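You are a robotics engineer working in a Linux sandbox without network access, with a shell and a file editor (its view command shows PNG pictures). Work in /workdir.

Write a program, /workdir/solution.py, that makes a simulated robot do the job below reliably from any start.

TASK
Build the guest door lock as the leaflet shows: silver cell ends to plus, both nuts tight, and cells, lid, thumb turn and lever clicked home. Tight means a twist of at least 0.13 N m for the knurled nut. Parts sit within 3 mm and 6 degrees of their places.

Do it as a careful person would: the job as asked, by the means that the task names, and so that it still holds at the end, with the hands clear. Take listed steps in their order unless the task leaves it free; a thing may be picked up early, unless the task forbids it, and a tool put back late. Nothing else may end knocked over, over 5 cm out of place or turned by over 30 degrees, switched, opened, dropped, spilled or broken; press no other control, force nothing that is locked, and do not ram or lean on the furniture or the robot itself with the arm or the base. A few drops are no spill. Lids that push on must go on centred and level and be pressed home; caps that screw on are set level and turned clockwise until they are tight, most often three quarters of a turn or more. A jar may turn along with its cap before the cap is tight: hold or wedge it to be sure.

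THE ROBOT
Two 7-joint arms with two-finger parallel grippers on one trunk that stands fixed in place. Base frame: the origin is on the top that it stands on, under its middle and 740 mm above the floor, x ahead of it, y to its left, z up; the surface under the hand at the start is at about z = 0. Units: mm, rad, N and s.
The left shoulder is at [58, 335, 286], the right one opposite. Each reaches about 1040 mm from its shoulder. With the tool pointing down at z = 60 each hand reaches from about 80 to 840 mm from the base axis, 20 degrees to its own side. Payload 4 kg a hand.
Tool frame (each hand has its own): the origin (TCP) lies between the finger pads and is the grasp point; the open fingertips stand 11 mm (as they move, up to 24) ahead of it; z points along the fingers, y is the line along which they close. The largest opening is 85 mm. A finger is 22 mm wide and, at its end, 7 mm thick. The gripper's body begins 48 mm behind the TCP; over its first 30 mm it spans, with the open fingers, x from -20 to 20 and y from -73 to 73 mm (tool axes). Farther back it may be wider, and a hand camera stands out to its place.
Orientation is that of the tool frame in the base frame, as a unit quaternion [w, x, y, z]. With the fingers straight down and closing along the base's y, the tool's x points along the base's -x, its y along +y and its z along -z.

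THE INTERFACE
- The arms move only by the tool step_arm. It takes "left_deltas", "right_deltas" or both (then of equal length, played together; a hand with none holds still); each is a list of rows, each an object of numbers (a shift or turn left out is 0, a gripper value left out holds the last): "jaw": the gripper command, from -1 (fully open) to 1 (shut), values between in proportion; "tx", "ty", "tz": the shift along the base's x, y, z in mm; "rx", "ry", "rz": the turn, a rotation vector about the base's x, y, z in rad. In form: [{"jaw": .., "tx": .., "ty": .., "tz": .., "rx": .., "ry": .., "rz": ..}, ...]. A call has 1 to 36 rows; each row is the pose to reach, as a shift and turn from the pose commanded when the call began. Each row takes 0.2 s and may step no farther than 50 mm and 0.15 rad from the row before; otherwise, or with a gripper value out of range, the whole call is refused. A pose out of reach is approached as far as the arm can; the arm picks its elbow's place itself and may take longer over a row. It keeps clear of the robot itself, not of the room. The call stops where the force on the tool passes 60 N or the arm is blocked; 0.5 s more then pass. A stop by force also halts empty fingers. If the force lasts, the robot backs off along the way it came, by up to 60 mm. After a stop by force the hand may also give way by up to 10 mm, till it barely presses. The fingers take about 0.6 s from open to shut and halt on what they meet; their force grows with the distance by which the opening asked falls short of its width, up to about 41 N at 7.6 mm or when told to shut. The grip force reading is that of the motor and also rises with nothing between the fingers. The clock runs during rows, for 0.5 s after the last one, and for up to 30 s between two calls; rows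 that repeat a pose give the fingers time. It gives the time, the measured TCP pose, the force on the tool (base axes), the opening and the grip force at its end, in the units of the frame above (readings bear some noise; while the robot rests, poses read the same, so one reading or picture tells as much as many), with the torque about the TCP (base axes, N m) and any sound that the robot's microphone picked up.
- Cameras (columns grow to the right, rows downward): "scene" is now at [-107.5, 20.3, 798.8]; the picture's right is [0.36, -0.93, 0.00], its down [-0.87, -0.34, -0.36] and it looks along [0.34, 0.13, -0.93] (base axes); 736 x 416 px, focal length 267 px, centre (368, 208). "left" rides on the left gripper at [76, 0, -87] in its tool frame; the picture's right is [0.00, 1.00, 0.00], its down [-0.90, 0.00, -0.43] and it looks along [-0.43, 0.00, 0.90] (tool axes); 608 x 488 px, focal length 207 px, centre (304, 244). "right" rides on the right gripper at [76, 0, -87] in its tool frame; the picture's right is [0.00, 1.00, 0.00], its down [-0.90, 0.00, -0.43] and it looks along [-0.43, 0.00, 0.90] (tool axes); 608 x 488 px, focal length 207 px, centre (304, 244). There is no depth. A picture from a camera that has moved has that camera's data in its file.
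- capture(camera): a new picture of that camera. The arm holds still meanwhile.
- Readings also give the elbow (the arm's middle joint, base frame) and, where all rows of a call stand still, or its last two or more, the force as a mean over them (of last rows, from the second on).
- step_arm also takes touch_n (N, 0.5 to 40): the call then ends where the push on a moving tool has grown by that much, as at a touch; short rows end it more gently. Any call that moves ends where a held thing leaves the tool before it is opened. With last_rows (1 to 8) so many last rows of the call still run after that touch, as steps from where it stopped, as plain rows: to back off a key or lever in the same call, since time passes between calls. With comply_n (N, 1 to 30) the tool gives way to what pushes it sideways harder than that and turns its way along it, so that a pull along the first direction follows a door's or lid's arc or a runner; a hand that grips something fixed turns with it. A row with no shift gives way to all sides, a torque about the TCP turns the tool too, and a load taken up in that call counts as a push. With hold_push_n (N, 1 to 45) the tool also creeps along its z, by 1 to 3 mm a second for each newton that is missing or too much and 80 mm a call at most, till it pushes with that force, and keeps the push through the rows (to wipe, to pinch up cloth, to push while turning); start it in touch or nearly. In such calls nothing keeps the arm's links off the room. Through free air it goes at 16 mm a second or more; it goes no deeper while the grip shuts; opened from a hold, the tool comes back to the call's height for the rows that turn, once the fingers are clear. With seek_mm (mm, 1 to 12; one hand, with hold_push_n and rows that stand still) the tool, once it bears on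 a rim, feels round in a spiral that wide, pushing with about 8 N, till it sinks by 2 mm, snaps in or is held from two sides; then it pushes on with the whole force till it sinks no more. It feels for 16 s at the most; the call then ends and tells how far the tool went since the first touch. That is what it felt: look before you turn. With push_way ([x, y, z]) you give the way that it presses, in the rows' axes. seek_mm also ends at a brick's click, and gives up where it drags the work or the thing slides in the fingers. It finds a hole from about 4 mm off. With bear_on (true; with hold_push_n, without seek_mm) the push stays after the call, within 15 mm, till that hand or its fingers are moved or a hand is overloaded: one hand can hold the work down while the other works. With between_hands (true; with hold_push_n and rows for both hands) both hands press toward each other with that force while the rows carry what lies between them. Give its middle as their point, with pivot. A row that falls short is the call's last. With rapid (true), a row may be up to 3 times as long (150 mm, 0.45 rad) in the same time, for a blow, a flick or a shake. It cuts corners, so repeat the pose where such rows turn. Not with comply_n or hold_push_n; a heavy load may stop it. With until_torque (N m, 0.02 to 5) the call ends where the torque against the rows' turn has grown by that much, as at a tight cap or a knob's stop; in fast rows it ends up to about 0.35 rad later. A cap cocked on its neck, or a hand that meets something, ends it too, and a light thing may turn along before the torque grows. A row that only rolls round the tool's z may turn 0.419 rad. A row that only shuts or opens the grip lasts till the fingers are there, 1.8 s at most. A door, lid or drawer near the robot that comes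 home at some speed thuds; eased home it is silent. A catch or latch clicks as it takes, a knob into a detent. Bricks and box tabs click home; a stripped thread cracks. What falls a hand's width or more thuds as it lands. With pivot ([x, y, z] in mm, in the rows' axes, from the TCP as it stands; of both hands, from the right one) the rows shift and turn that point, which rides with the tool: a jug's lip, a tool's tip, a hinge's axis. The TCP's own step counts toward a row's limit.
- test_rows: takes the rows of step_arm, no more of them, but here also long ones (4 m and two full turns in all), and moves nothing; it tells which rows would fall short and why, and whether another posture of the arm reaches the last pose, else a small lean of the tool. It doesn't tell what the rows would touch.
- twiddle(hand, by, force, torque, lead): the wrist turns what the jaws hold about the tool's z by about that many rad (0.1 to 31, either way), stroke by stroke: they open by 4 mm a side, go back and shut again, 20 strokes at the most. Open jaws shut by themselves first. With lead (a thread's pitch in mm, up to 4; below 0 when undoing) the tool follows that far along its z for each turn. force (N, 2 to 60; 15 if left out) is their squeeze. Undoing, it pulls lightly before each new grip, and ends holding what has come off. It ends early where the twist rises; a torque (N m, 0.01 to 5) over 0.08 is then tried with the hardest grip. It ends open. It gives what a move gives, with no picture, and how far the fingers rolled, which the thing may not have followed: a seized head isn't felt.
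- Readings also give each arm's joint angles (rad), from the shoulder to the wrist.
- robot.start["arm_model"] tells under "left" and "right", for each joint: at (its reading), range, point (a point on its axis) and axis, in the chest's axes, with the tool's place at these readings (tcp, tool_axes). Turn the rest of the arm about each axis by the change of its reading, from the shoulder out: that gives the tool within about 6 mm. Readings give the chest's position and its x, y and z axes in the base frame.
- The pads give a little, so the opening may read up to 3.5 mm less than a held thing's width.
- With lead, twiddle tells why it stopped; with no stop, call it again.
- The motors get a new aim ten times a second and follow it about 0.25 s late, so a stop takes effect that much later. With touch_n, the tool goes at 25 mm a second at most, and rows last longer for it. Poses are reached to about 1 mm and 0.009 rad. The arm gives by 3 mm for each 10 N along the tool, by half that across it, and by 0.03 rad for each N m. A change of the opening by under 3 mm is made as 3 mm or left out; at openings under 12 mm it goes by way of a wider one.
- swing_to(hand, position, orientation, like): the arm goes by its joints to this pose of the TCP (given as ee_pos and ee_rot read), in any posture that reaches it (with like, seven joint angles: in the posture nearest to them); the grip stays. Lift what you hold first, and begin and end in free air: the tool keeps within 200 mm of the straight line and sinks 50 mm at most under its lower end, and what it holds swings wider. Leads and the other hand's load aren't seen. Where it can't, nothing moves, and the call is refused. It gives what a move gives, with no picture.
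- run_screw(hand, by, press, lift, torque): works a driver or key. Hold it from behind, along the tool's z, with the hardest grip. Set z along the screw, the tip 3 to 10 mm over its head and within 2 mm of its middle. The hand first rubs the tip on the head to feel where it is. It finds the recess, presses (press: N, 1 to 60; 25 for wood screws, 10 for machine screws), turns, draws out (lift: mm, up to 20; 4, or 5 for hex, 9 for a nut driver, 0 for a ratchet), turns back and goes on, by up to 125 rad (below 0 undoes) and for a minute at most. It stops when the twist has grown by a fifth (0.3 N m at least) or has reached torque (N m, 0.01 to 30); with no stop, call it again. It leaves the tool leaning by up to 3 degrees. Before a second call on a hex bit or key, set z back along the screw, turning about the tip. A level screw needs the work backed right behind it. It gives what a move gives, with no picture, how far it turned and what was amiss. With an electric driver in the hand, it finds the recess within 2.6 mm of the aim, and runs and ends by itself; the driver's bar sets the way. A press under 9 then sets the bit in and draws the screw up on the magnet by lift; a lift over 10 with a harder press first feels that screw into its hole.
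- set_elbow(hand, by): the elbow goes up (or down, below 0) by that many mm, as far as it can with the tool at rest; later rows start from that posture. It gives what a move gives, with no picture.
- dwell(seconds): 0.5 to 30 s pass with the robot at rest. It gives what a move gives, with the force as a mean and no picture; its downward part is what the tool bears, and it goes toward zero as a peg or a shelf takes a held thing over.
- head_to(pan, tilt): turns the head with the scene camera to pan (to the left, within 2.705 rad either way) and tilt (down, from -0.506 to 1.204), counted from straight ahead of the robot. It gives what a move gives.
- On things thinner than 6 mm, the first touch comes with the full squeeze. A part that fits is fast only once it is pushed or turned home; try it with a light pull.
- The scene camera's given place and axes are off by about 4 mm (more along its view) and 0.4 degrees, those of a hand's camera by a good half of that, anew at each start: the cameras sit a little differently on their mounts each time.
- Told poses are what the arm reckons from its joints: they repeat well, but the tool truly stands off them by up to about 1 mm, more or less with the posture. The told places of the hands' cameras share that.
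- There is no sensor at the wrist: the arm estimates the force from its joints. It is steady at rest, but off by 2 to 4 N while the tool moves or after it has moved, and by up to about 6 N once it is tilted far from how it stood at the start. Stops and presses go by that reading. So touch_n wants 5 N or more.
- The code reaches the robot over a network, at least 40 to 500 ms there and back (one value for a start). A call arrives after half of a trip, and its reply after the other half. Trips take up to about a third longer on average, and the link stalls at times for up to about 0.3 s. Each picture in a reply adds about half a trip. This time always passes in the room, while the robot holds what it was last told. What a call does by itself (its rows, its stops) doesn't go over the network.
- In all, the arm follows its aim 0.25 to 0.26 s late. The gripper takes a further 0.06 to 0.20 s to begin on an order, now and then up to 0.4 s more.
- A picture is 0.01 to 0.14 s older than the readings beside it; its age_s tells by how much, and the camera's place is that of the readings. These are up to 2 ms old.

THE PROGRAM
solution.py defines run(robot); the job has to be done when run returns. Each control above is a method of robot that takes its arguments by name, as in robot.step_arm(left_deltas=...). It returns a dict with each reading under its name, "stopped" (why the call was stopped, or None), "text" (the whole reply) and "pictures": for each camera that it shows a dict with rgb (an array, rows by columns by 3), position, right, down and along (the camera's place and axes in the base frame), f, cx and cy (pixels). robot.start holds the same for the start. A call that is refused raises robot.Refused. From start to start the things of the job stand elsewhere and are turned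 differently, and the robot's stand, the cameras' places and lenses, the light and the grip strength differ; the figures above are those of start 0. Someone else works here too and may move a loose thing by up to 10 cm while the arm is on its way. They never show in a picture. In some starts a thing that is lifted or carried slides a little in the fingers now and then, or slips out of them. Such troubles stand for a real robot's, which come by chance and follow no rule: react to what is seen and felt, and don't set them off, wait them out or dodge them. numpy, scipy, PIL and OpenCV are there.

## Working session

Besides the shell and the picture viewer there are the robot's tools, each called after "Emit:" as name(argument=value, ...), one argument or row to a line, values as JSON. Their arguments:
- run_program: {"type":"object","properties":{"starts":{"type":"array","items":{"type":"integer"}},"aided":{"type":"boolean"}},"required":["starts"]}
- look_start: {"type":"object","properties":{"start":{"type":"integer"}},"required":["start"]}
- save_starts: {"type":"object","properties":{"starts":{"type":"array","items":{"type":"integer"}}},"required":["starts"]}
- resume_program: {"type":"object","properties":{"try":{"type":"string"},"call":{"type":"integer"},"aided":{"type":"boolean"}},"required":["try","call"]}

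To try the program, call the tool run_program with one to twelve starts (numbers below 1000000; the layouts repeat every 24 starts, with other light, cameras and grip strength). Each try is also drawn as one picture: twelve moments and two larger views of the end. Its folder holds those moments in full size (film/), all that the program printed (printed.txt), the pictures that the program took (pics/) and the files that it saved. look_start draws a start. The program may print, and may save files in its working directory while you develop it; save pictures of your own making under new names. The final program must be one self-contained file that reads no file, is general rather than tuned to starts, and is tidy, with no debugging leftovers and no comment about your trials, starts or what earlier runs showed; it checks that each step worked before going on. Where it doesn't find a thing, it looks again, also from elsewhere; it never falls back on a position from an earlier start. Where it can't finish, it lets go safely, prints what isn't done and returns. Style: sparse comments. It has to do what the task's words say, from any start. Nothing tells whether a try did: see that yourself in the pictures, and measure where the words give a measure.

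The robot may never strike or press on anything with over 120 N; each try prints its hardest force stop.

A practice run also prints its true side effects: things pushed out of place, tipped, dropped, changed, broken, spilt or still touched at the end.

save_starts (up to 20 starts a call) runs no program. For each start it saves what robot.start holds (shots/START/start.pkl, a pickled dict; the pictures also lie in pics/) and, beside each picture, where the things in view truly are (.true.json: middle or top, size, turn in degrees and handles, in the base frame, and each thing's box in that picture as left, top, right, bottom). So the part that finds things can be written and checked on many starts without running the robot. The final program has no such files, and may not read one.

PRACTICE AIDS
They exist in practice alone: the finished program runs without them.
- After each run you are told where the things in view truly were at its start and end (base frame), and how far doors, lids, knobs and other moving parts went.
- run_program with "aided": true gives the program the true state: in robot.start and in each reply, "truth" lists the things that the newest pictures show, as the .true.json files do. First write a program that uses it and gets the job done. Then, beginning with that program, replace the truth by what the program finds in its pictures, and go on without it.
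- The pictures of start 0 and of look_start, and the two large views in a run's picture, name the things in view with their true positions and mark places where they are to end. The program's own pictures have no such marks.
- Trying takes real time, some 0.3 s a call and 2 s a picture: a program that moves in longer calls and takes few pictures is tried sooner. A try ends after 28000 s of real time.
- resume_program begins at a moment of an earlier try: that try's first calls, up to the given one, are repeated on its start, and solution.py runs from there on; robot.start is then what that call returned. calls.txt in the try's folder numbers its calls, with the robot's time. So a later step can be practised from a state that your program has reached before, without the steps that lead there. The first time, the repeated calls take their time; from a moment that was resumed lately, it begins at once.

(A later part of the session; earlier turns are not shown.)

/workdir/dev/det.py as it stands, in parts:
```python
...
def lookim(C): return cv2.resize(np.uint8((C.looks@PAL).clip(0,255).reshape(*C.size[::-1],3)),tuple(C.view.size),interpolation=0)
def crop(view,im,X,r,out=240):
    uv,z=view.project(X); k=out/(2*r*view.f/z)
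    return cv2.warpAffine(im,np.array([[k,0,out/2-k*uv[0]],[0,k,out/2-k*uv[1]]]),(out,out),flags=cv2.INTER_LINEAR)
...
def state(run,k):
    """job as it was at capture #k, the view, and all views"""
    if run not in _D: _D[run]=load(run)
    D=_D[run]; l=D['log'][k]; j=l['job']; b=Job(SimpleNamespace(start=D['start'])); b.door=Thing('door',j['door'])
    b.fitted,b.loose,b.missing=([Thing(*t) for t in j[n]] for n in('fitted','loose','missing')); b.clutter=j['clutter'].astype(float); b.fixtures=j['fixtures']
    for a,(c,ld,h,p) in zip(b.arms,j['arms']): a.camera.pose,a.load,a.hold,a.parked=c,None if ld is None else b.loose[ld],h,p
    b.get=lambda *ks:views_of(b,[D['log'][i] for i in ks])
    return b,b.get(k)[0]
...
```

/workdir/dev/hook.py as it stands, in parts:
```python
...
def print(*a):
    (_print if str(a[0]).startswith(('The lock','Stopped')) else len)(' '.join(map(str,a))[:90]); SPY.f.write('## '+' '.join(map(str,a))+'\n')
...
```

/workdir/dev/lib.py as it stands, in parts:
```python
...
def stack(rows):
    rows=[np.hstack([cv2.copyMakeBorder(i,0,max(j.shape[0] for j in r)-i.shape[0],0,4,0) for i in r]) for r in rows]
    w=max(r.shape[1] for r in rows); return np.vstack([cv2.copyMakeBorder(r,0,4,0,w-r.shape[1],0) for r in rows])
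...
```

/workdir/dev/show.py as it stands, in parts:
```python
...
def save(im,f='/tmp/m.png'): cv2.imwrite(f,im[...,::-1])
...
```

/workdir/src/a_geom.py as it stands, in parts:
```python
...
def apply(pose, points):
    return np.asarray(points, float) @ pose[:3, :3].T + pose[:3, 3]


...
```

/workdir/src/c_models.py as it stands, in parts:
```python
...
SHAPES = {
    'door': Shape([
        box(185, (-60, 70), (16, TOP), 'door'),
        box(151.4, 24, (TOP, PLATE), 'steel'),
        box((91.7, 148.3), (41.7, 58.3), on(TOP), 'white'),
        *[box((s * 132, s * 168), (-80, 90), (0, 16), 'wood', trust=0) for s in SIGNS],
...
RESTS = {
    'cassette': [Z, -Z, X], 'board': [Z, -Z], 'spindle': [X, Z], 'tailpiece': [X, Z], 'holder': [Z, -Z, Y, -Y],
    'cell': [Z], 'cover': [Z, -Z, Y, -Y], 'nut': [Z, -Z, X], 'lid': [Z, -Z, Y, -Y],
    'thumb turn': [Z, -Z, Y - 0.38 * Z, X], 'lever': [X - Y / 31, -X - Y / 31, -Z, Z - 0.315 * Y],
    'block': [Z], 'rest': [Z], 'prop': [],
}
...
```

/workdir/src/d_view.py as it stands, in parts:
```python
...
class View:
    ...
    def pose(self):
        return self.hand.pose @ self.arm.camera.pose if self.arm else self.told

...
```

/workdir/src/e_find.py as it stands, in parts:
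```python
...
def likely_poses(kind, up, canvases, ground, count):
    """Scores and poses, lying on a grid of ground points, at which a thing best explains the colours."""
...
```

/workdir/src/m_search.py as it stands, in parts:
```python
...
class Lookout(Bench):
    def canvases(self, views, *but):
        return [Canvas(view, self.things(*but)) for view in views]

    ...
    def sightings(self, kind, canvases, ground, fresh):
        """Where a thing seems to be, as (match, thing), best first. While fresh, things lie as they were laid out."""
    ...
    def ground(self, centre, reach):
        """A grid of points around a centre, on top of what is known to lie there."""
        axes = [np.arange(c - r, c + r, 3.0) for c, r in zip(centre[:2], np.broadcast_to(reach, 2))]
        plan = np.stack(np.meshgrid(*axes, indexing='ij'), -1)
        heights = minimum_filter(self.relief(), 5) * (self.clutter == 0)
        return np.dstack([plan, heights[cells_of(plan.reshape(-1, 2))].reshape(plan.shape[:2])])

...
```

```bash
cd /workdir; cat src/e_find.py src/h_plan.py
```

```text
# ---------------------------------------------------------------- colours

# A small network that tells the stuffs apart, in light and in shade. A row is one unit: eleven
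# weights for the cues and a bias, in hundredths, then its votes for the stuffs, in tenths.
NET = np.array('''
    4   19 -142   10   72 -406    1  -52  -28   11 -364   43   42   90  -25  -76  -65   69  -31   99    1  -65   -3
  -31  471 -798  110  132 -999   13   43   63   73  358    5 -101    5   40  -28   -5   -3   16   50   40  -32    8
   45  125  -75   37   56   17  -56  -19   98   35  -52   -8  -99   86   96   12  -42  -28   33   -7  -50    7    9
 -105  -21 -304   42   77 -999  -27   84  106 -130 -238    3   21    2  -89  -34  -13  -16   68  -85  -32  112   46
  -18   42  -50   37  -26  104   10    2  118  -18 -173    6    7  -49  -58   53  -27   38    4   99    3  -16  -58
   55 -118  237  -45  -85  396    7  -23  -22  527 -999  -11   19   35  -18  -25   32   14   18   42 -120  -14   14
   49   -7  187   50    2  -41   -1  -55   -3   26  123   44   85  -99  -14   53   40  -11  -17  -85  -38  -21   75
  -48 -158 -469  -15 -152 -580    8   -7   27  -15 -460  -30  -30  -36   64   -2   -1   39    7   33  -99  -55   84
   48  324 -571   55  182 -224   47   -6  -86  103   83  -40   99    0   -4   50    5   12   -1  -62  -83   26   -6
   -6 -169   -4   29 -101 -125  -28   35   34   26  858   31   71   -5   18  -25   16   41  -25    3   17  -99  -16
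   16  -16   57   -3   66  277   -3  -12   25  176 -328   19   86   -7   -8   64   -4  -88  -63  -99   69   -5   54
  -49 -191 -282  -57 -115 -506    7  -71   21  180  168   25  -18  -53    9   23  -48   23   11  -16   99   39  -78
   -9  -62   82  -36  -31 -116  -89 -114  -34  -15  116   51   21    4  -53   13  -13  -45  -57   24   13    6   99
   14  -61   -7   74  215  357  -11   34  -35  133  329  -42  -35  -31  -21  -28   -5   -1   -1   75   99   -3  -83
  -45   -5  511   41 -149  443   -9   -8   71 -170  312   62   21    7  -99   25   68   29  -46   58  -40    8  -43
   29   19  201   33    5  139  -12   65  -56   67   63    9  -99  -50  -51   92   38  -79  -34   22   45   26   85
    0    0    0    0    0    0    0    0    0    0    0  100   22  -19   43  -21  -15   -5  -18   20   15   -1  -21
'''.split(), np.float32).reshape(-1, 12 + len(STUFFS))


def tint(rgb, table):
    """Brightness, redness and greenness against the table."""
    red, green, blue = np.moveaxis(np.log((rgb / table + 0.12) / 1.12), -1, 0)
    return np.stack([(red + green + blue) / 3, red - blue, green - (red + blue) / 2], -1)


def table_colour(colours):
    """The commonest pale colour."""
    colours = colours[::len(colours) // 1500 + 1] + 1
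    tints = tint(colours, np.median(colours, 0)) / [0.15, 0.03, 0.02]
    near = cdist(tints, tints) < 1
    return np.median(colours[near[(near.sum(1) * colours[:, 2] ** 2).argmax()]], 0)


def likeness(tints):
    """How much each pixel looks like each stuff, from 0 to 1. The room around the bench counts as white."""
    near, wide = (cv2.GaussianBlur(tints, (0, 0), sigma) for sigma in (1.5, 5))
    rough = cv2.morphologyEx(tints[..., 0], cv2.MORPH_GRADIENT, np.ones((3, 3)))
    cues = np.dstack([tints, near, rough, cv2.GaussianBlur(rough, (0, 0), 2), (tints - wide)[..., 0], wide[..., 1:]])
    votes = np.maximum(cues.reshape(-1, 11) @ NET[:, :11].T + NET[:, 11], 0) @ NET[:, 12:] / 1000
    odds = np.exp(votes - votes.max(1, keepdims=True))
    return 2 - 2 / (1 + odds / odds.sum(1, keepdims=True))


class Canvas:
    """What each second pixel of a view looks like, and what the known things would show there."""

    def __init__(self, view, things):
        self.view, self.eye, self.size = view, view.pose[:3, 3], view.size // 2
        pixels = np.indices(self.size[::-1]).reshape(2, -1).T[:, ::-1] * 2 + 0.5
        self.rays = view.rays(pixels).astype(np.float32)
        far, stuff, label = view.cast(pixels, view.robot + things)
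        self.far, self.stuff = np.float32(far), np.uint8(stuff)
        colours = cv2.resize(view.rgb, tuple(self.size), interpolation=cv2.INTER_AREA)
        off = np.abs(self.eye + self.rays * self.far[:, None] - view.bench.middle)
        bare = (self.stuff == 0) & (self.far < 3 * self.eye[2]) & (off[:, :2] < WORK_AREA).all(1)
        table = table_colour(colours.reshape(-1, 3)[bare | (bare.sum() < 100)])
        self.looks = np.float16(likeness(tint(colours, table)))
        self.on_robot = (label >= 0) & (label < 1000 * len(view.robot))
        self.paint()

    def paint(self, *things):
        for thing in things:
            met, far, stuff, _ = thing.cast(self.eye, self.rays, self.far)
            self.far[met], self.stuff[met] = far, stuff
        edges = cv2.morphologyEx(self.stuff.reshape(self.size[::-1]), cv2.MORPH_GRADIENT, np.ones((5, 5)))
        self.explained = np.maximum(self.looks[np.arange(len(self.stuff)), self.stuff], np.float32(self.on_robot))
        self.explained = np.maximum(self.explained, (edges.ravel() > 0) * self.looks[:, STUFFS.index('steel')])

    def spill(self, at, shape):
        """How far these pixels show unexplained stuff of that shape, or the room."""
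        alike = self.looks[at[:, None], [*{*shape.stuff[shape.bulky], STUFFS.index('white')}]].sum(1)
        return (1 - self.explained[at]) * np.minimum(1, alike + 0.2)

    def gains(self, thing):
        """The pixels that would show the thing, and how much better that would explain each."""
        met, _, stuff, _ = thing.cast(self.eye, self.rays, self.far)
        return met, self.looks[met, stuff] - self.explained[met]

    def lacks(self, thing):
        """Whether there is plainly bare table where a known thing should be."""
        met = thing.cast(self.eye, self.rays, self.far + 0.1)[0]
        return len(met) > 40 and norm(thing.middle - self.eye) < 350 and self.looks[met, 0].mean() > 0.85

    def around(self, at):
        mask = np.zeros(self.size[::-1], np.uint8)
        mask.flat[at] = 1
        return np.flatnonzero(cv2.dilate(mask, np.ones((9, 9))) > cv2.dilate(mask, np.ones((5, 5))))

    def locate(self, points):
        """The points in view, their pixels, and weights by how near they are."""
        pixels, depth = self.view.project(points)
        seen = np.flatnonzero(self.view.inside(pixels) & (depth > 10))
        at = (pixels[seen] / 2).astype(int) @ [1, self.size[0]]
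        reach = norm(points[seen] - self.eye, axis=1)
        free = reach < self.far[at] + 4
        return seen[free], at[free], (300 / reach[free]) ** 2


def colour_match(thing, canvases):
    gains = np.concatenate([canvas.gains(thing)[1] for canvas in canvases])
    return gains.sum() / (len(gains) + 10)


def strangeness(thing, canvases):
    """How far the thing seems to be a piece of something larger."""
    rings = np.concatenate([c.spill(c.around(c.gains(thing)[0]), thing.shape) for c in canvases])
    return rings.sum() / (len(rings) + 1)


def lettering(lid, views):
    """How well the words on the lid read along its x."""
    words = cv2.putText(np.zeros((90, 330), np.float32), '4 x AA', (10, 75), cv2.FONT_HERSHEY_SIMPLEX, 2.5, 1, 11)
    words = cv2.copyMakeBorder(words[np.ix_(words.any(1), np.arange(*np.flatnonzero(words.any(0))[[0, -1]]))], 8, 8, 8, 8, 0)
    words = cv2.GaussianBlur(cv2.resize(words, LETTERS, interpolation=cv2.INTER_AREA), (0, 0), 1)
    x, y = np.meshgrid(np.arange(-22, 22, 0.5), np.arange(10, -10, -0.5))
    face = apply(lid.pose, np.dstack([x, y, np.full(x.shape, PRINTED['lid'])]))
    patches = [sample(view.rgb, view.project(face)[0]).mean(2) for view in views]
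    return sum(max(0, cv2.matchTemplate(patch, words, cv2.TM_CCOEFF_NORMED).max()) ** 4 for patch in patches)


def has_print(thing, views):
    """Whether pale print stands out where the thing's upper side bears it."""
    x, y = np.meshgrid(np.arange(-24, 24, 0.5), np.arange(-10, 10, 0.5))
    face = apply(thing.pose, np.dstack([x, y, np.full(x.shape, PRINTED[thing.kind])]))
    patches = [np.log(sample(view.rgb, view.project(face)[0]).mean(2) + 10) for view in views]
    peaks = [cv2.morphologyEx(patch, cv2.MORPH_TOPHAT, np.ones((13, 13))) for patch in patches]
    return np.median(np.percentile(peaks, 95, (1, 2))) > 0.14


def red_tab(holder, canvases):
    """Above 0 if there is red where the holder's tab should show, below 0 if there is none."""
    red, seen = STUFFS.index('red'), []
    for canvas in canvases:
        met, _, stuff, _ = holder.cast(canvas.eye, canvas.rays, canvas.far)
        seen += list(canvas.looks[met[stuff == red], red] - 0.25)
    return sum(seen) / (len(seen) + 5)


def stencils(thing, cell):
    """Seen from above: where the thing shows each of its main stuffs, and a ring around it."""
    half = int(thing.shape.radius / cell) + 5
    x, y = (np.indices((2 * half + 1,) * 2) - half) * cell
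    rays = np.c_[x.ravel() / 1e5, y.ravel() / 1e5, -np.ones(x.size)]
    met, _, stuff, _ = thing.cast(1e5 * UP, rays / norm(rays, axis=1)[:, None], np.full(x.size, np.inf))
    shown = np.full(x.shape, -1)
    shown.flat[met] = stuff
    counts = np.bincount(stuff)
    masks = {s: np.float32(shown == s) / len(met) for s in np.argsort(-counts)[:2] if counts[s] > len(met) / 10}
    ring = np.float32(maximum_filter(shown >= 0, 9) & ~maximum_filter(shown >= 0, 5))
    return masks, 0.7 * ring / ring.sum()


def likely_poses(kind, up, canvases, ground, count):
    """Scores and poses, lying on a grid of ground points, at which a thing best explains the colours."""
    thing, cell = Thing(kind, lying(kind, up)), ground[1, 0, 0] - ground[0, 0, 0]
    masks, ring = stencils(thing, cell)
    points = ground.reshape(-1, 3) + UP * thing.middle[2]
    gains, weights = np.zeros((len(masks) + 1, len(points))), np.full(len(points), 0.1)
    for canvas in canvases:
        seen, at, weight = canvas.locate(points)
        gains[:-1, seen] += weight * (canvas.looks[at[:, None], list(masks)].T - canvas.explained[at])
        gains[-1, seen] += weight * canvas.spill(at, thing.shape)
        weights[seen] += weight
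    layers = list(zip(np.float32(gains / weights).reshape(-1, *ground.shape[:2]), [*masks.values(), -ring]))
    yaws = np.arange(0, 2 * pi / (FOLDS.get(kind, 1) if up[2] else 1) - 0.01, min(0.26, 12 / thing.shape.radius))
    scores = []
    for yaw in yaws:
        spin = cv2.getRotationMatrix2D((len(ring) // 2,) * 2, np.degrees(yaw), 1)
        scores.append(sum(cv2.filter2D(image, -1, cv2.warpAffine(mask, spin, ring.shape), borderType=cv2.BORDER_CONSTANT)
                          for image, mask in layers))
    best, found = np.max(scores, 0), []
    for _ in range(count):
        at = np.unravel_index(best.argmax(), best.shape)
        found.append((best[at], flat(*ground[at], yaws[np.argmax([s[at] for s in scores])]) @ thing.pose))
        best[norm(ground[..., :2] - ground[at][:2], axis=2) < max(15, thing.shape.radius * 0.6)] = -1
    return found

# ---------------------------------------------------------------- grips

# A way to hold a part: the tool's pose in the part's frame.
Grip = namedtuple('Grip', 'tool width cost')
# A grip at one place, for one arm. The part's pose there is the like-looking one that the grip is meant for.
Way = namedtuple('Way', 'cost arm grip part tool opening joints')


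def pinch(x, y, z, width, depth, cost=0.0, frame=np.eye(4)):
    """Grips that close along the frame's y on a point, with the fingertips about depth past it."""
    return [Grip(shift(x, y, z) @ frame @ turn(y=pitch) @ DOWN @ turn(z=flip)
                 @ shift(slide, 0, depth - less - tip_reach(width)), width, cost + 0.6 * less + 0.04 * slide ** 2)
            for pitch in radians(range(-180, 180, 15)) for flip in (0, pi)
            for less in np.linspace(0, min(depth - 1.5, 5), 3) for slide in (0, -4, 4, -7, 7)]


def by_corners(z, width):
    """Grips with the corners of the fingertips, for a pin that lies flat."""
    return [Grip(shift(1.3 - width / 2, 0, z) @ turn(y=pi / 4) @ DOWN @ shift(x=-11) @ turn(z=flip)
                 @ shift(z=-tip_reach(width)), width, 1) for flip in (0, pi)]


ACROSS, FLATWISE = turn(z=pi / 2), turn(x=pi / 2)
GRIPS = {
    'cassette': pinch(0, 0, 9, 40, 3.8),
    'board': pinch(0, 0, 8.5, 17.8, 4, frame=ACROSS) + pinch(0, 0, 9.5, 19.6, 3, 0.7)
    + pinch(0, 0, 0.7, 44, 6, 6, ACROSS) + pinch(0, 0, 0.7, 42, 6, 6),
    'spindle': pinch(0, 0, 60, 8, 10) + by_corners(58, 8) + pinch(0, 0, 35, 8, 2.4, 4),
    'tailpiece': pinch(0, 0, 47, 6, 9) + by_corners(46, 6) + pinch(0, 0, 28, 6, 1.6, 4),
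    'holder': [g for x in (0, -18, 18, -35, 35) for g in pinch(2.5 + x, 0, 8.5, 44, 3.5, abs(x) / 15)]
    + [g for x in (-30, 35) for g in pinch(x, 0, 5.7, 11.4, 2, 2, FLATWISE)],
    'cell': [g for x in (0, -10, 10) for g in pinch(x, 0, 7, 14, 3, abs(x) / 10)]
    + pinch(0, 0, 7, 50, 4.5, 2, ACROSS) + [g for s in SIGNS for g in pinch(0, 0, 7, 51.5, 4.5, 5, turn(z=s * 1.3))],
    'cover': [g for x in (0, -25, 25, -50, 50, -68, 68, -82, 82) for g in pinch(x, 0, 15, 56, 9, (x / 25) ** 2)]
    + [g for x in (-45, 45) for g in pinch(x, 0, 13, 26, 2, 2, FLATWISE)],
    'nut': pinch(0, 0, 7, 17.6, 4.5),
    'lid': [g for x in (0, -20, 20, -40, 40) for g in pinch(x, 0, 15, 56, 9, abs(x) / 15)]
    + [g for x in (-40, 40) for g in pinch(x, 0, 13, 26, 2, 2, FLATWISE)],
    'thumb turn': pinch(0, 0, 14, 12.2, 6) + pinch(0, 0, 14, 34, 6, 2, ACROSS),
    'lever': [g for y in (28, 42, 80) for g in pinch(0, y, 38.7, 18.4, 7, (y - 28) / 12, ACROSS)]
    + [g for y in (45, 75, 90) for g in pinch(0, y, 38.5, 12.5, 7, y / 60, FLATWISE)]
    + pinch(0, 0, 13, 25.6, 8, 3),
}


def attitude(grip):
    return tuple(grip.tool[:3, :3].round(1).flat)


def tilt_cost(tool):
    return 7 * lean(tool) ** 2


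class Station:
    """A pose at which a part is to be taken or left."""

    def __init__(self, bench, part, pose, spares, most_lean=0.9, either_way=True):
        self.bench, self.part, self.spares = bench, part, spares
        self.poses = pose @ np.array(alike(part.kind) if either_way else [np.eye(4)])
        self.most_lean = most_lean
        self.found, self.crowded = {}, {}

    def upright(self, grip):
        """The part's poses for which the tool points well down and closes about level."""
        tools = self.poses @ grip.tool
        good = (-tools[:, 2, 2] > np.cos(self.most_lean)) & (np.abs(tools[:, 2, 1]) < 0.25)
        good &= tools[:, 2] @ [0, 0, tip_reach(grip.width), 1] - 11 * np.abs(tools[:, 2, 0]) > 1
        return [(k, self.poses[k], tools[k]) for k in np.flatnonzero(good)]

    def least(self, grip):
        return min((tilt_cost(tool) for *_, tool in self.upright(grip)), default=np.inf)

    def ways(self, arm, grip):
        key = arm.side, id(grip)
        if key not in self.found:
            self.found[key] = []
            for k, pose, tool in self.upright(grip):
                joints, cost = arm.posture(aloft(tool), tool)
                if joints is None or self.bench.shunned(arm, tool):
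                    continue
                if (k, id(grip)) not in self.crowded:
                    self.crowded[k, id(grip)] = self.room(tool, grip)
                crowding, opening = self.crowded[k, id(grip)]
                if crowding < np.inf:
                    self.found[key].append(Way(cost + crowding + tilt_cost(tool), arm, grip, pose, tool, opening, joints))
        return self.found[key]

    def room(self, tool, grip):
        """The opening for which the fingers have most room, after its cost."""
        crowding = lambda opening: self.bench.crowding(tool, opening, self.part)
        shut, openings = crowding(grip.width), [min(85.0, grip.width + spare) for spare in self.spares]
        if shut == np.inf or self.part.shape.distance(apply(grip.tool, gripper(openings[-1]).skin)).min() < 0:
            return np.inf, None
        return min((max(shut, crowding(opening)) + n, opening) for n, opening in enumerate(openings))


def best_ways(arms, grips, *stations, count=1, limit=np.inf):
    """The cheapest ways through all the stations with one grip, as (cost, ways)."""
    found = []
    bounds = [(grip.cost + sum(s.least(grip) for s in stations), grip) for grip in grips]
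    for bound, grip in sorted(bounds, key=lambda pair: pair[0]):
        if bound >= (found[count - 1][0] if len(found) >= count else limit):
            break
        for arm in arms:
            if all(station.ways(arm, grip) for station in stations):
                for ways in itertools.product(*[station.ways(arm, grip) for station in stations]):
                    rolls = np.abs(np.diff([arm.joints[6]] + [way.joints[6] for way in ways]))
                    cost = grip.cost + 0.7 * arm.parked + sum(way.cost for way in ways) + 0.15 * rolls.sum()
                    if cost < limit:
                        found.append((cost, ways))
        found = sorted(found, key=lambda pair: pair[0])[:count]
    return found


def plan_handover(arms, grips, source, target):
    """Ways to take a part with one arm and leave it with the other, and its pose in the air between."""
    best = np.inf, None
    for giver, taker in (arms, arms[::-1]):
        takes, leaves = best_ways([giver], grips, source, count=30), best_ways([taker], grips, target, count=10)
        pairs = [(a + b, first, second) for a, (first,) in takes for b, (second,) in leaves]
        for cost, first, second in sorted(pairs, key=lambda pair: pair[0]):
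            if cost >= best[0]:
                break
            hands = [Thing('hand', w.grip.tool, gripper(min(85.0, w.grip.width + 24))) for w in (first, second)]
            if hands[0].gap(hands[1].skin, 30) < 28:
                continue
            down = unit((first.grip.tool + second.grip.tool)[:3, 2] - 0.01 * first.grip.tool[:3, 0])
            level = turn(*Rotation.align_vectors([-UP], [down])[0].as_rotvec())
            for yaw in np.linspace(-pi, pi, 24, False):
                air = flat(400, 0, 250, yaw) @ level @ shift(*-(first.grip.tool + second.grip.tool)[:3, 3] / 2)
                postures = [w.arm.posture(air @ w.grip.tool) for w in (first, second)]
                total = cost + sum(p[1] for p in postures)
                if total < np.inf:
                    links = [along_links(w.arm.chain(p[0])[0])[:-4] for w, p in zip((first, second), postures)]
                    total += 2 + 2 * giver.sign * (air @ first.grip.tool)[1, 2]
                    if total < best[0] and cdist(*links).min() > 150:
                        best = total, (first, air, second)
    return best


def releases(part, grip):
    """Poses over the origin in which to let go of a part, as (cost, that pose, the one that it falls into)."""
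    hand = apply(grip.tool, gripper(min(85.0, round(grip.width) + 8.0)).skin)
    poses = np.array([[turn(y=pitch + off) @ DOWN @ inv(grip.tool) for off in (0, -0.27, 0.27)]
                      for pitch in radians(range(-75, 76, 15))])
    for held, ups in zip(poses[:, 0], tipped(part.kind, poses[..., 2, :3])):
        if (ups @ ups[0]).min() > 0.8:
            points = apply(held, part.shape.skin)
            drop = max(0.5, 2.5 + points[:, 2].min() - apply(held, hand)[:, 2].min())
            held = shift(*-points.mean(0)[:2], drop - points[:, 2].min()) @ held
            rest = settled(part.kind, held, ups[0])
            yield 0.3 * drop + 3 * angle_between(held, rest) + 10 * lean(rest @ DOWN), held, rest


def lay_downs(bench, part, takes, limit=np.inf):
    """Ways to leave a part on a free spot after one of these (cost, arm, grip), as (cost, way, how it then lies)."""
    groups, found, spots = {}, [], bench.free_spots(part)
    for before, arm, grip in takes:
        for cost, held, rest in releases(part, grip):
            entry = before + cost + tilt_cost(held @ grip.tool), before + cost, arm, grip, held, rest
            groups.setdefault((arm, round(rest[2, 2])), []).append(entry)
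    entries = [entry for group in groups.values() for entry in sorted(group, key=lambda entry: entry[0])[:4]]
    for bound, cost, arm, grip, held, rest in sorted(entries, key=lambda entry: entry[0]):
        for (x, y), yaw in itertools.product(spots, np.arange(8) * pi / 4) if bound < limit else []:
            place = flat(x, y, 0, yaw)
            if arm.reaches(place @ held @ grip.tool) and bench.has_room(part, place @ rest):
                for way in Station(bench, part, place @ held, (8,), 1.35, either_way=False).ways(arm, grip):
                    found.append((cost + way.cost, way, place @ rest))
                    limit = min(limit, cost + way.cost + 6)
    return sorted(found, key=lambda entry: entry[0])


def plan_detour(bench, grips, source, target, limit):
    """Ways to lay a part down elsewhere, or another way up, so that it is easier to fit from there."""
    part, arms, takes = source.part, bench.arms, {}
    for _, group in itertools.groupby(sorted(grips, key=attitude), attitude):
        group = list(group)
        for arm in arms:
            takes.update({(arm, id(way.grip)): (cost, way) for cost, (way,) in best_ways([arm], group, source, limit=limit)})
    best = limit, None
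    for cost, way, rest in lay_downs(bench, part, [(cost, way.arm, way.grip) for cost, way in takes.values()], limit)[:40]:
        if cost < best[0] and (norm((rest - part.pose)[:2, 3]) > 40 or angle_between(rest, part.pose) > 0.3):
            onward = best_ways(arms, grips, Station(bench, part, rest, (14,)), target, limit=min(12, best[0] - cost))
            # Short of a straight way on, a place that both arms reach is best.
            farthest = max(norm(rest[:2, 3] - arm.shoulder[:2]) for arm in arms)
            cost += onward[0][0] if onward else 8 + farthest / 100 + 4 * (abs(rest[2, 2] - part.pose[2, 2]) < 0.2)
            best = min(best, (cost, (takes[way.arm, id(way.grip)][1], rest, way)), key=lambda pair: pair[0])
    return best


def plan_drag(bench, part):
    """Ways for the shut fingertips on top of a part that is hemmed in, before and after they draw it into the open."""
    points, around = part.skin, bench.things(part) + [bench.body]
    gaps = lambda step: np.array([min(t.gap(points + f * step, 30) for t in around) for f in np.linspace(0, 1, 9)])
    steps = [apply(turn(z=yaw_of(part.pose) + yaw), 45 * X) for yaw in np.arange(0, 2 * pi, pi / (1 if part.kind == 'cell' else 8))]
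    merits = [(gaps(step), step) for step in steps if not bench.clutter[cells_of(points + step)].any()]
    merits = [(room.mean() + room[-1], step) for room, step in merits if room.min() > min(room[0], 1.5) - 0.5]
    tops, found = points[points[:, 2] > points[:, 2].max() - 2.5], []
    for merit, step in sorted(merits, key=lambda pair: -pair[0])[:3]:
        for spot, yaw, arm in itertools.product(tops[::len(tops) // 15 + 1], np.arange(12) * pi / 6, bench.arms):
            first = flat(*spot[:2] + step[:2] / 9, points[:, 2].max() + tip_reach(0), yaw) @ DOWN
            tools = first, shift(*step) @ first
            joints, cost = arm.posture(aloft(first), *tools)
            if joints is not None and not bench.shunned(arm, first):
                cost += sum(bench.crowding(tool, 0, part) for tool in tools) + norm(spot - part.middle) / 15 - merit / 10
                grip = Grip(inv(part.pose) @ first, 0, 0)
                found.append((cost, [Way(cost, arm, grip, tool @ inv(grip.tool), tool, 0, joints) for tool in tools]))
    return min((pair for pair in found if pair[0] < np.inf), key=lambda pair: pair[0], default=(np.inf, None))
```

```bash
cd /workdir/dev; export OMP_NUM_THREADS=1; ./p <<'EOF'
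from det import *
run='025_start37'
b,v=state(run,67)
V=b.get(67,68)
print([t.kind for t in b.missing],[t.kind for t in b.loose])
C=b.canvases(V)
g=b.ground(np.array([253.66,75.,105.61]),170)
for up in RESTS['nut']:
    for s,p in likely_poses('nut',up,C,g,4): print(up,round(float(s),2),apply(p,SHAPES['nut'].middle))
Lookout.log.clear()
r=b.sightings('nut',C,g,False)
for q,t,_ in Lookout.log[-1][2][:8]: print(round(q,2),t.middle,t.pose[2,:3],np.array(t.dbg))
X=np.array([242,60,89.])
row=[[crop(c.view,c.view.rgb,X,40,300),crop(c.view,lookim(c),X,40,300),crop(c.view,cv2.resize(np.uint8(255*np.repeat(c.explained.reshape(*c.size[::-1],1),3,2)),tuple(c.view.size),interpolation=0),X,40,300)] for c in C]
save(stack(row))
EOF
```

```text
['nut'] ['lid', 'rest', 'rest', 'lever', 'thumb turn', 'prop', 'block']
[0. 0. 1.] 0.02 [317.66 -47.    22.82]
[0. 0. 1.] 0.0 [422.66 205.     6.65]
[0. 0. 1.] -0.0 [ 83.66 202.     6.65]
[0. 0. 1.] -0.0 [422.66 -56.     6.65]
[-0. -0. -1.] 0.02 [317.66 -47.    22.82]
[-0. -0. -1.] 0.0 [422.66 -56.     6.65]
[-0. -0. -1.] 0.0 [422.66 208.     6.65]
[-0. -0. -1.] 0.0 [ 86.66 -56.     6.65]
[1. 0. 0.] 0.0 [422.66 -56.     8.43]
[1. 0. 0.] 0.0 [422.66 205.     8.43]
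[1. 0. 0.] 0.0 [ 83.66 -59.     8.43]
[1. 0. 0.] -0.0 [ 83.66 205.     8.43]
0.42 [312.64 -50.94  22.65] [-0. -0.  1.] [0.   0.54 0.12]
0.31 [312.62 -50.56  22.65] [-0. -0. -1.] [-0.    0.52  0.13]
-0.74 [311.17 -37.45  66.66] [ 0. -0.  1.] [-0.8   0.15  0.1 ]
-0.85 [311.13 -37.16  66.67] [-0. -0. -1.] [-0.81  0.15  0.11][ WARN:0@2.978] global loadsave.cpp:1063 imwrite_ Unsupported depth image for selected encoder is fallbacked to CV_8U.
```

```bash
cd /workdir; cat src/b_shape.py src/d_view.py
```

```text
# ---------------------------------------------------------------- shapes

# A box, or with an axis a cylinder. Its edges count in a fit with the weight "trust".
Solid = namedtuple('Solid', 'lo hi stuff axis trust')


def from_to(span):
    """A span is (from, to) or a half width."""
    return span if np.ndim(span) else (-span, span)


def box(x, y, z, stuff, axis=None, trust=1.0):
    spans = np.array([from_to(span) for span in (x, y, z)], float)
    return Solid(spans.min(1), spans.max(1), stuff, axis, trust)


def post(x, y, radius, z, stuff, trust=1.0):
    return box((x - radius, x + radius), (y - radius, y + radius), z, stuff, 2, trust)


def hood(x, y, z, end, stuff):
    """A thin shell that is open below and at one end."""
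    return [box(x, y, (z - 2, z), stuff), box((end * (x - 2), end * x), y, (0, z - 2), stuff),
            *[box((end * (x - 2), -end * x), (s * (y - 2), s * y), (0, z - 2), stuff) for s in SIGNS]]


def on(z):
    """The span of a mark on a face at height z."""
    return z, z + 0.05


class Shape:
    def __init__(self, solids, spacing=1.5):
        self.solids = solids
        self.spacing = spacing
        self.lo = np.array([s.lo for s in solids])
        self.hi = np.array([s.hi for s in solids])
        self.stuff = np.array([STUFFS.index(s.stuff) for s in solids])
        self.bulky = (self.hi - self.lo).min(1) > 0.1
        self.low, self.high = self.lo.min(0), self.hi.max(0)
        self.middle, self.radius = (self.low + self.high) / 2, norm(self.high - self.low) / 2
        self.balance = np.average((self.lo + self.hi) / 2, 0, (self.hi - self.lo).prod(1))

    def cast(self, eye, rays):
        """For unit rays from the eye: how far they go, and the solid and face they meet."""
        best, met = np.full(len(rays), np.inf), np.zeros(len(rays), int)
        faces = np.zeros(len(rays), int)
        rays = np.where(np.abs(rays) < 1e-9, 1e-9, rays)
        for i, s in enumerate(self.solids):
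            a, b = (s.lo - eye) / rays, (s.hi - eye) / rays
            enter, leave = np.minimum(a, b), np.maximum(a, b).min(1)
            face, enter = enter.argmax(1), enter.max(1)
            if s.axis is not None:
                across = [k for k in range(3) if k != s.axis]
                start, way = (eye - (s.lo + s.hi) / 2)[across], rays[:, across]
                radius = (s.hi - s.lo)[across].mean() / 2 - 0.01
                a, b = (way ** 2).sum(1), way @ start
                gap = b * b - a * (start @ start - radius ** 2)
                root = np.sqrt(np.maximum(gap, 0))
                face = np.where((-b - root) / a > enter, 3, face)
                enter = np.maximum(enter, (-b - root) / a)
                leave = np.where(gap > 0, np.minimum(leave, (root - b) / a), -np.inf)
            hit = (enter < leave) & (enter > 0) & (enter < best)
            best[hit], met[hit], faces[hit] = enter[hit], i, face[hit]
        return best, met, faces

    def edges(self, eye):
        """Points on the edges and outlines, with their directions, solids and edge numbers."""
        found = []
        for i, s in enumerate(self.solids):
            if not s.trust:
                continue
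            size, unit = s.hi - s.lo, np.eye(3)
            ends = [(1,) if size[k] < 0.1 else (0, 1) for k in range(3)]
            lines = []
            if s.axis is None:
                for k in range(3):
                    u, v = (k + 1) % 3, (k + 2) % 3
                    lines += [(k, a * unit[u] + b * unit[v]) for a in ends[u] for b in ends[v]]
            else:
                k, u, v = s.axis, (s.axis + 1) % 3, (s.axis + 2) % 3
                angles = np.linspace(0, 2 * pi, max(12, int(pi * size[u] / self.spacing)), False)
                cos, sin = np.cos(angles)[:, None], np.sin(angles)[:, None]
                ring = (1 + cos) / 2 * unit[u] + (1 + sin) / 2 * unit[v]
                found += [(s.lo + (ring + a * unit[k]) * size, cos * unit[v] - sin * unit[u], i)
                          for a in ends[k]]
                off = eye - (s.lo + s.hi) / 2
                spread = np.arccos(min(1.0, size[u] / 2 / (np.hypot(off[u], off[v]) + 1e-9)))
                for a in np.arctan2(off[v], off[u]) + np.array([-spread, spread]):
                    lines.append((k, (1 + np.cos(a)) / 2 * unit[u] + (1 + np.sin(a)) / 2 * unit[v]))
            for k, corner in lines:
                if size[k] > 2.5:
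                    count = int(np.clip(size[k] / self.spacing, 2, 50))
                    along = np.linspace(1, size[k] - 1, count)[:, None] * unit[k]
                    found.append((s.lo + corner * size + along, np.tile(unit[k], (count, 1)), i))
        counts = [len(f[0]) for f in found]
        return (np.vstack([f[0] for f in found]), np.vstack([f[1] for f in found]),
                np.repeat([f[2] for f in found], counts), np.repeat(np.arange(len(found)), counts))

    def skin(self):
        """Points on the surface, closer together on small solids."""
        found = []
        for s in itertools.compress(self.solids, self.bulky):
            half = (s.hi - s.lo) / 2
            spacing = np.clip(np.median(half) / 2.2, 3, 10)
            grid = np.meshgrid(*[np.linspace(-1, 1, int(2 * h / spacing) + 2) for h in half])
            points = np.stack(grid, -1).reshape(-1, 3)
            points = points[np.abs(points).max(1) == 1]
            if s.axis is not None:
                across = [k for k in range(3) if k != s.axis]
                points[:, across] /= np.maximum(norm(points[:, across], axis=1), 1)[:, None]
            found.append(s.lo + (1 + points) * half)
        points = np.vstack(found)
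        return points[self.distance(points) > -0.3]

    def distance(self, points):
        """How far the points are from the shape; below 0 inside it."""
        best = np.full(len(points), np.inf)
        for s in itertools.compress(self.solids, self.bulky):
            off, half = np.abs(points - (s.lo + s.hi) / 2), (s.hi - s.lo) / 2
            if s.axis is None:
                out = off - half
            else:
                u, v = (s.axis + 1) % 3, (s.axis + 2) % 3
                out = np.c_[np.hypot(off[:, u], off[:, v]) - half[u], off[:, s.axis] - half[s.axis]]
            best = np.minimum(best, norm(np.maximum(out, 0), axis=1) + np.minimum(out.max(1), 0))
        return best


class Thing:
    def __init__(self, kind, pose, shape=None):
        self.kind, self.pose, self.shape = kind, pose, shape or SHAPES[kind]

    @property
    def middle(self):
        return apply(self.pose, self.shape.middle)

    @property
    def skin(self):
        return apply(self.pose, self.shape.skin)

    def cast(self, eye, rays, limits):
        """The rays that meet the thing within their limits, how far they go, and the stuff and face they meet."""
        off, back = self.middle - eye, inv(self.pose)
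        near = np.flatnonzero(off @ off - (rays @ off) ** 2 < self.shape.radius ** 2)
        if not len(near):
            return near, near, near, near
        far, met, face = self.shape.cast(apply(back, eye), rays[near] @ back[:3, :3].T)
        hit = far < limits[near]
        return near[hit], far[hit], self.shape.stuff[met[hit]], face[hit]

    def gap(self, points, enough=15.0):
        """The least distance from the points, as far as it is under enough."""
        local = apply(inv(self.pose), points)
        local = local[((local > self.shape.low - enough) & (local < self.shape.high + enough)).all(1)]
        return min(enough, self.shape.distance(local).min()) if len(local) else enough

# ---------------------------------------------------------------- pictures

MOUNT = shift(75.8, 0, -86.8) @ turn(y=-np.arcsin(0.43)) @ turn(z=pi / 2)


class View:
    def __init__(self, picture, bench, arm=None):
        self.bench, self.arm = bench, arm
        self.f, self.centre = picture['f'], np.array([picture['cx'], picture['cy']]) - 0.5
        self.rgb = cv2.GaussianBlur(picture['rgb'][..., :3].astype(np.float32), (0, 0), 0.6)
        self.size = np.array(self.rgb.shape[1::-1])
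        self.told = np.eye(4)
        self.told[:3] = np.array([picture[k] for k in ('right', 'down', 'along', 'position')]).T
        hands = {a: a.hand for a in bench.arms}
        self.hand = hands.get(arm)
        self.robot = [bench.body, *hands.values(), *[link for a in bench.arms for link in a.links]]

    @property
    def pose(self):
        return self.hand.pose @ self.arm.camera.pose if self.arm else self.told

    def project(self, points):
        local = apply(inv(self.pose), points)
        depth = np.maximum(local[..., 2:], 1e-3)
        return self.centre + self.f * local[..., :2] / depth, depth[..., 0]

    def rays(self, pixels):
        rays = np.c_[(pixels - self.centre) / self.f, np.ones(len(pixels))] @ self.pose[:3, :3].T
        return rays / norm(rays, axis=1)[:, None]

    def inside(self, pixels, border=3):
        return ((pixels > border) & (pixels < self.size - 1 - border)).all(-1)

    def cast(self, pixels, things):
        """What the things should show at these pixels: range, stuff and a number for the face."""
        eye, rays = self.pose[:3, 3], self.rays(pixels)
        best = np.where(rays[:, 2] < 0, eye[2] / np.maximum(-rays[:, 2], 1e-6), 1e6)
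        stuff, label = np.zeros(len(rays), int), np.full(len(rays), -1)
        for n, thing in enumerate(things):
            met, far, shown, face = thing.cast(eye, rays, best)
            best[met], stuff[met], label[met] = far, shown, n * 1000 + shown * 4 + face
        return best, stuff, label

    def across(self, points, ways):
        """Pixels of edge points, the edges' normals in the picture, and pixels per mm along the edge."""
        pixels = self.project(points)[0]
        along = (self.project(points + 0.1 * ways)[0] - pixels) * 10
        length = norm(along, axis=1) + 1e-9
        return pixels, np.c_[-along[:, 1], along[:, 0]] / length[:, None], length


def sample(image, pixels):
    pixels = pixels.astype(np.float32)
    return cv2.remap(image, pixels[..., 0], pixels[..., 1], cv2.INTER_LINEAR, borderMode=cv2.BORDER_REPLICATE)


class Outline:
    """The edges of a thing that a view should show."""

    def __init__(self, thing, view, others):
        self.thing, self.view = thing, view
        eye = view.pose[:3, 3]
        points, ways, solid, edge = thing.shape.edges(apply(inv(thing.pose), eye))
        world = apply(thing.pose, points)
        pixels, normal, length = view.across(world, ways @ thing.pose[:3, :3].T)
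        keep = np.flatnonzero(view.inside(pixels) & (length > 0.15))
        pixels, normal = pixels[keep], normal[keep]
        things = [thing] + [t for t in others + view.robot if t is not thing]
        probes = pixels + np.array([0, -0.3, 0.3, -2, 2])[:, None, None] * normal
        far, stuff, label = (a.reshape(5, -1) for a in view.cast(probes.reshape(-1, 2), things))
        reach = norm(world[keep] - eye, axis=1)
        seen = (far[0] > reach - 0.5) & ((label[1] != label[2]) | (np.abs(far[1] - far[2]) > 3))
        seen &= ((label[3:] // 1000 <= 0) | (far[3:] > reach - 3)).all(0)
        lone = (label[1] == label[3]) & (label[2] == label[4])
        weight = np.array([s.trust for s in thing.shape.solids], float)[solid[keep]]
        weight *= np.where(lone, 1, 0.15) * np.where(stuff[1] == stuff[2], 0.4, 1)
        weight *= np.where(world[keep, 2] < 0.7, 0.3, 1) * np.minimum(1, length[keep] * thing.shape.spacing / 1.5)
        keep = keep[seen]
        self.points, self.ways, self.solid, self.edge = points[keep], ways[keep], solid[keep], edge[keep]
        self.weight, self.sides = weight[seen], stuff[1:3, seen]

    def profile(self, reach):
        """The points, the edge strength every half pixel to either side of them, and their pixels per mm."""
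        view, pose = self.view, self.thing.pose
        world = apply(pose, self.points)
        pixels, normal, _ = view.across(world, self.ways @ pose[:3, :3].T)
        steps = np.arange(-reach - 1, reach + 1.01, 0.5)
        colours = sample(view.rgb, pixels[:, None] + steps[:, None] * normal[:, None])
        slope = colours[:, 2:] - colours[:, :-2]
        for lag in SIGNS:
            slope = slope + 0.5 * np.roll(slope, lag, 0) * (np.roll(self.edge, lag) == self.edge)[:, None, None]
        camera = view.pose
        depth = (world - camera[:3, 3]) @ camera[:3, 2]
        gain = np.c_[normal * view.f, -((pixels - view.centre) * normal).sum(1)] / depth[:, None]
        return world, norm(slope, axis=2) / 2.25, gain @ camera[:3, :3].T

    def measure(self, reach):
        """The points, how far off the best edge within reach is and how clear, and their pixels per mm."""
        world, strength, gain = self.profile(reach)
        left, mid, right = strength[:, :-2], strength[:, 1:-1], strength[:, 2:]
        steps = np.arange(-reach, reach + 0.01, 0.5)
        merit = (mid >= left) * (mid > right) * mid / (mid + 25) / (1 + (steps / reach) ** 2 * 2)
        rows, best = np.arange(len(mid)), merit.argmax(1)
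        left, mid, right = left[rows, best], mid[rows, best], right[rows, best]
        offset = steps[best] + 0.25 * np.clip((right - left) / (2 * mid - left - right + 1e-6), -1, 1)
        return world, offset, (merit[rows, best] > 0) * mid ** 2 / (mid ** 2 + 100), gain


def jacobian(frame, points, gain):
    """Pixel offsets per twist of the points in that frame."""
    axes = frame[:3, :3]
    return np.c_[gain @ axes, np.cross(points - frame[:3, 3], gain) @ axes]


def robust(offset, reach):
    return 1 / (1 + (offset / (0.5 * reach - 0.25)) ** 2) ** 2


# A freedom in a fit: the mover's pose may twist in the frame, by about sigma along and about each axis.
Play = namedtuple('Play', 'mover frame sigma')


def play(mover, frame, along, about):
    return Play(mover, frame, np.r_[np.broadcast_to(along, 3), np.broadcast_to(about, 3)] + 1e-6)


def fit(things, views, others, plays, reaches=(4, 3, 2, 1.5, 1.5)):
    """Moves things, hands and cameras until the things' edges lie on those in the pictures."""
    firsts = [p.mover.pose for p in plays]
    sigma = np.concatenate([p.sigma for p in plays])
    state = np.zeros(len(sigma))
    for count, reach in enumerate(reaches):
        if count % 2 == 0:
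            outlines = [Outline(t, v, things + others) for v in views for t in things
                        if t.kind != 'hand' or t is v.hand]
        matrix, vector = np.diag(sigma ** -2), -state / sigma ** 2
        for outline in outlines:
            if len(outline.points) < 3:
                continue
            view = outline.view
            world, offset, clear, gain = outline.measure(reach)
            slopes = np.zeros((len(world), len(sigma)))
            for k, (mover, frame, _) in enumerate(plays):
                sign = (mover is outline.thing) - (mover is view.hand)
                if view.arm and mover is view.arm.camera:
                    sign, frame = -1, view.hand.pose @ frame
                if sign:
                    slopes[:, 6 * k:6 * k + 6] = sign * jacobian(frame, world, gain)
            weight = outline.weight * clear * robust(offset, reach) / 0.5 ** 2
            matrix += slopes.T @ (slopes * weight[:, None])
            vector += slopes.T @ (weight * offset)
        state += np.linalg.solve(matrix, vector)
        for (mover, frame, _), first, step in zip(plays, firsts, state.reshape(-1, 6)):
            mover.pose = frame @ twist(step) @ inv(frame) @ first
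    return state.reshape(-1, 6)


def sweep(thing, views, others, frame, spans, count=13):
    """Tries the thing on a grid of twists in the frame. Leaves it where its edges fit best, and returns the good poses."""
    axes = [np.linspace(*from_to(span), count) if span else [0.0] for span in spans]
    grid = np.array(list(itertools.product(*axes)))
    score = np.zeros(len(grid))
    for view in views:
        outline = Outline(thing, view, others)
        if len(outline.points) < 3:
            continue
        world, strength, gain = outline.profile(24)
        merit = uniform_filter1d(strength ** 2 / (strength ** 2 + 150), 3, axis=1)
        rows = np.arange(0, len(world), len(world) // 400 + 1)
        at = np.rint(2 * grid @ jacobian(frame, world, gain)[rows].T).astype(int) + merit.shape[1] // 2
        score += merit[rows, np.clip(at, 0, merit.shape[1] - 1)] @ outline.weight[rows]
    score *= 1 - 0.03 * ((grid / (np.abs(grid).max(0) + 1e-9)) ** 2).sum(1)
    peaks = np.flatnonzero(score == maximum_filter(score.reshape([len(axis) for axis in axes]), 3).ravel())
    poses = [frame @ twist(grid[k]) @ inv(frame) @ thing.pose for k in sorted(peaks, key=lambda k: -score[k])[:6]]
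    thing.pose = poses[0]
    return poses


def edge_support(thing, views, others):
    """The share of the thing's edges that the views show where they should be."""
    found = expected = 0.0
    for view in views:
        outline = Outline(thing, view, others)
        if len(outline.points) >= 3:
            _, offset, clear, _ = outline.measure(2)
            found += outline.weight @ (clear * robust(offset, 3))
            expected += outline.weight.sum()
    return found / (expected + 3)


def refit(thing, views, others, frame, along, about, spans, pitches=(0,)):
    """Fits a thing near its pose; or farther off, if the views clearly favour that. Returns the support."""
    def fitted(pose, about):
        thing.pose = pose
        fit([thing], views, others, [play(thing, frame, along, about)])
        return edge_support(thing, views, others), thing.pose

    first, found = thing.pose, []
    near = fitted(first, about)
    for pitch in pitches if near[0] < 0.6 else []:
        thing.pose = frame @ turn(y=pitch) @ inv(frame) @ first
        poses = sweep(thing, views, others, frame, spans, 11)[:max(1, 6 // len(pitches))]
        found += [fitted(pose, np.maximum(about, 0.03 * Y)) for pose in poses]
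    far = max(found, key=lambda pair: pair[0], default=near)
    thing.dbg = [round(float(f[0]), 2) for f in (near, far)]  # dbg
    support, thing.pose = far if far[0] > 1.25 * near[0] + 0.08 else near
    return support
```

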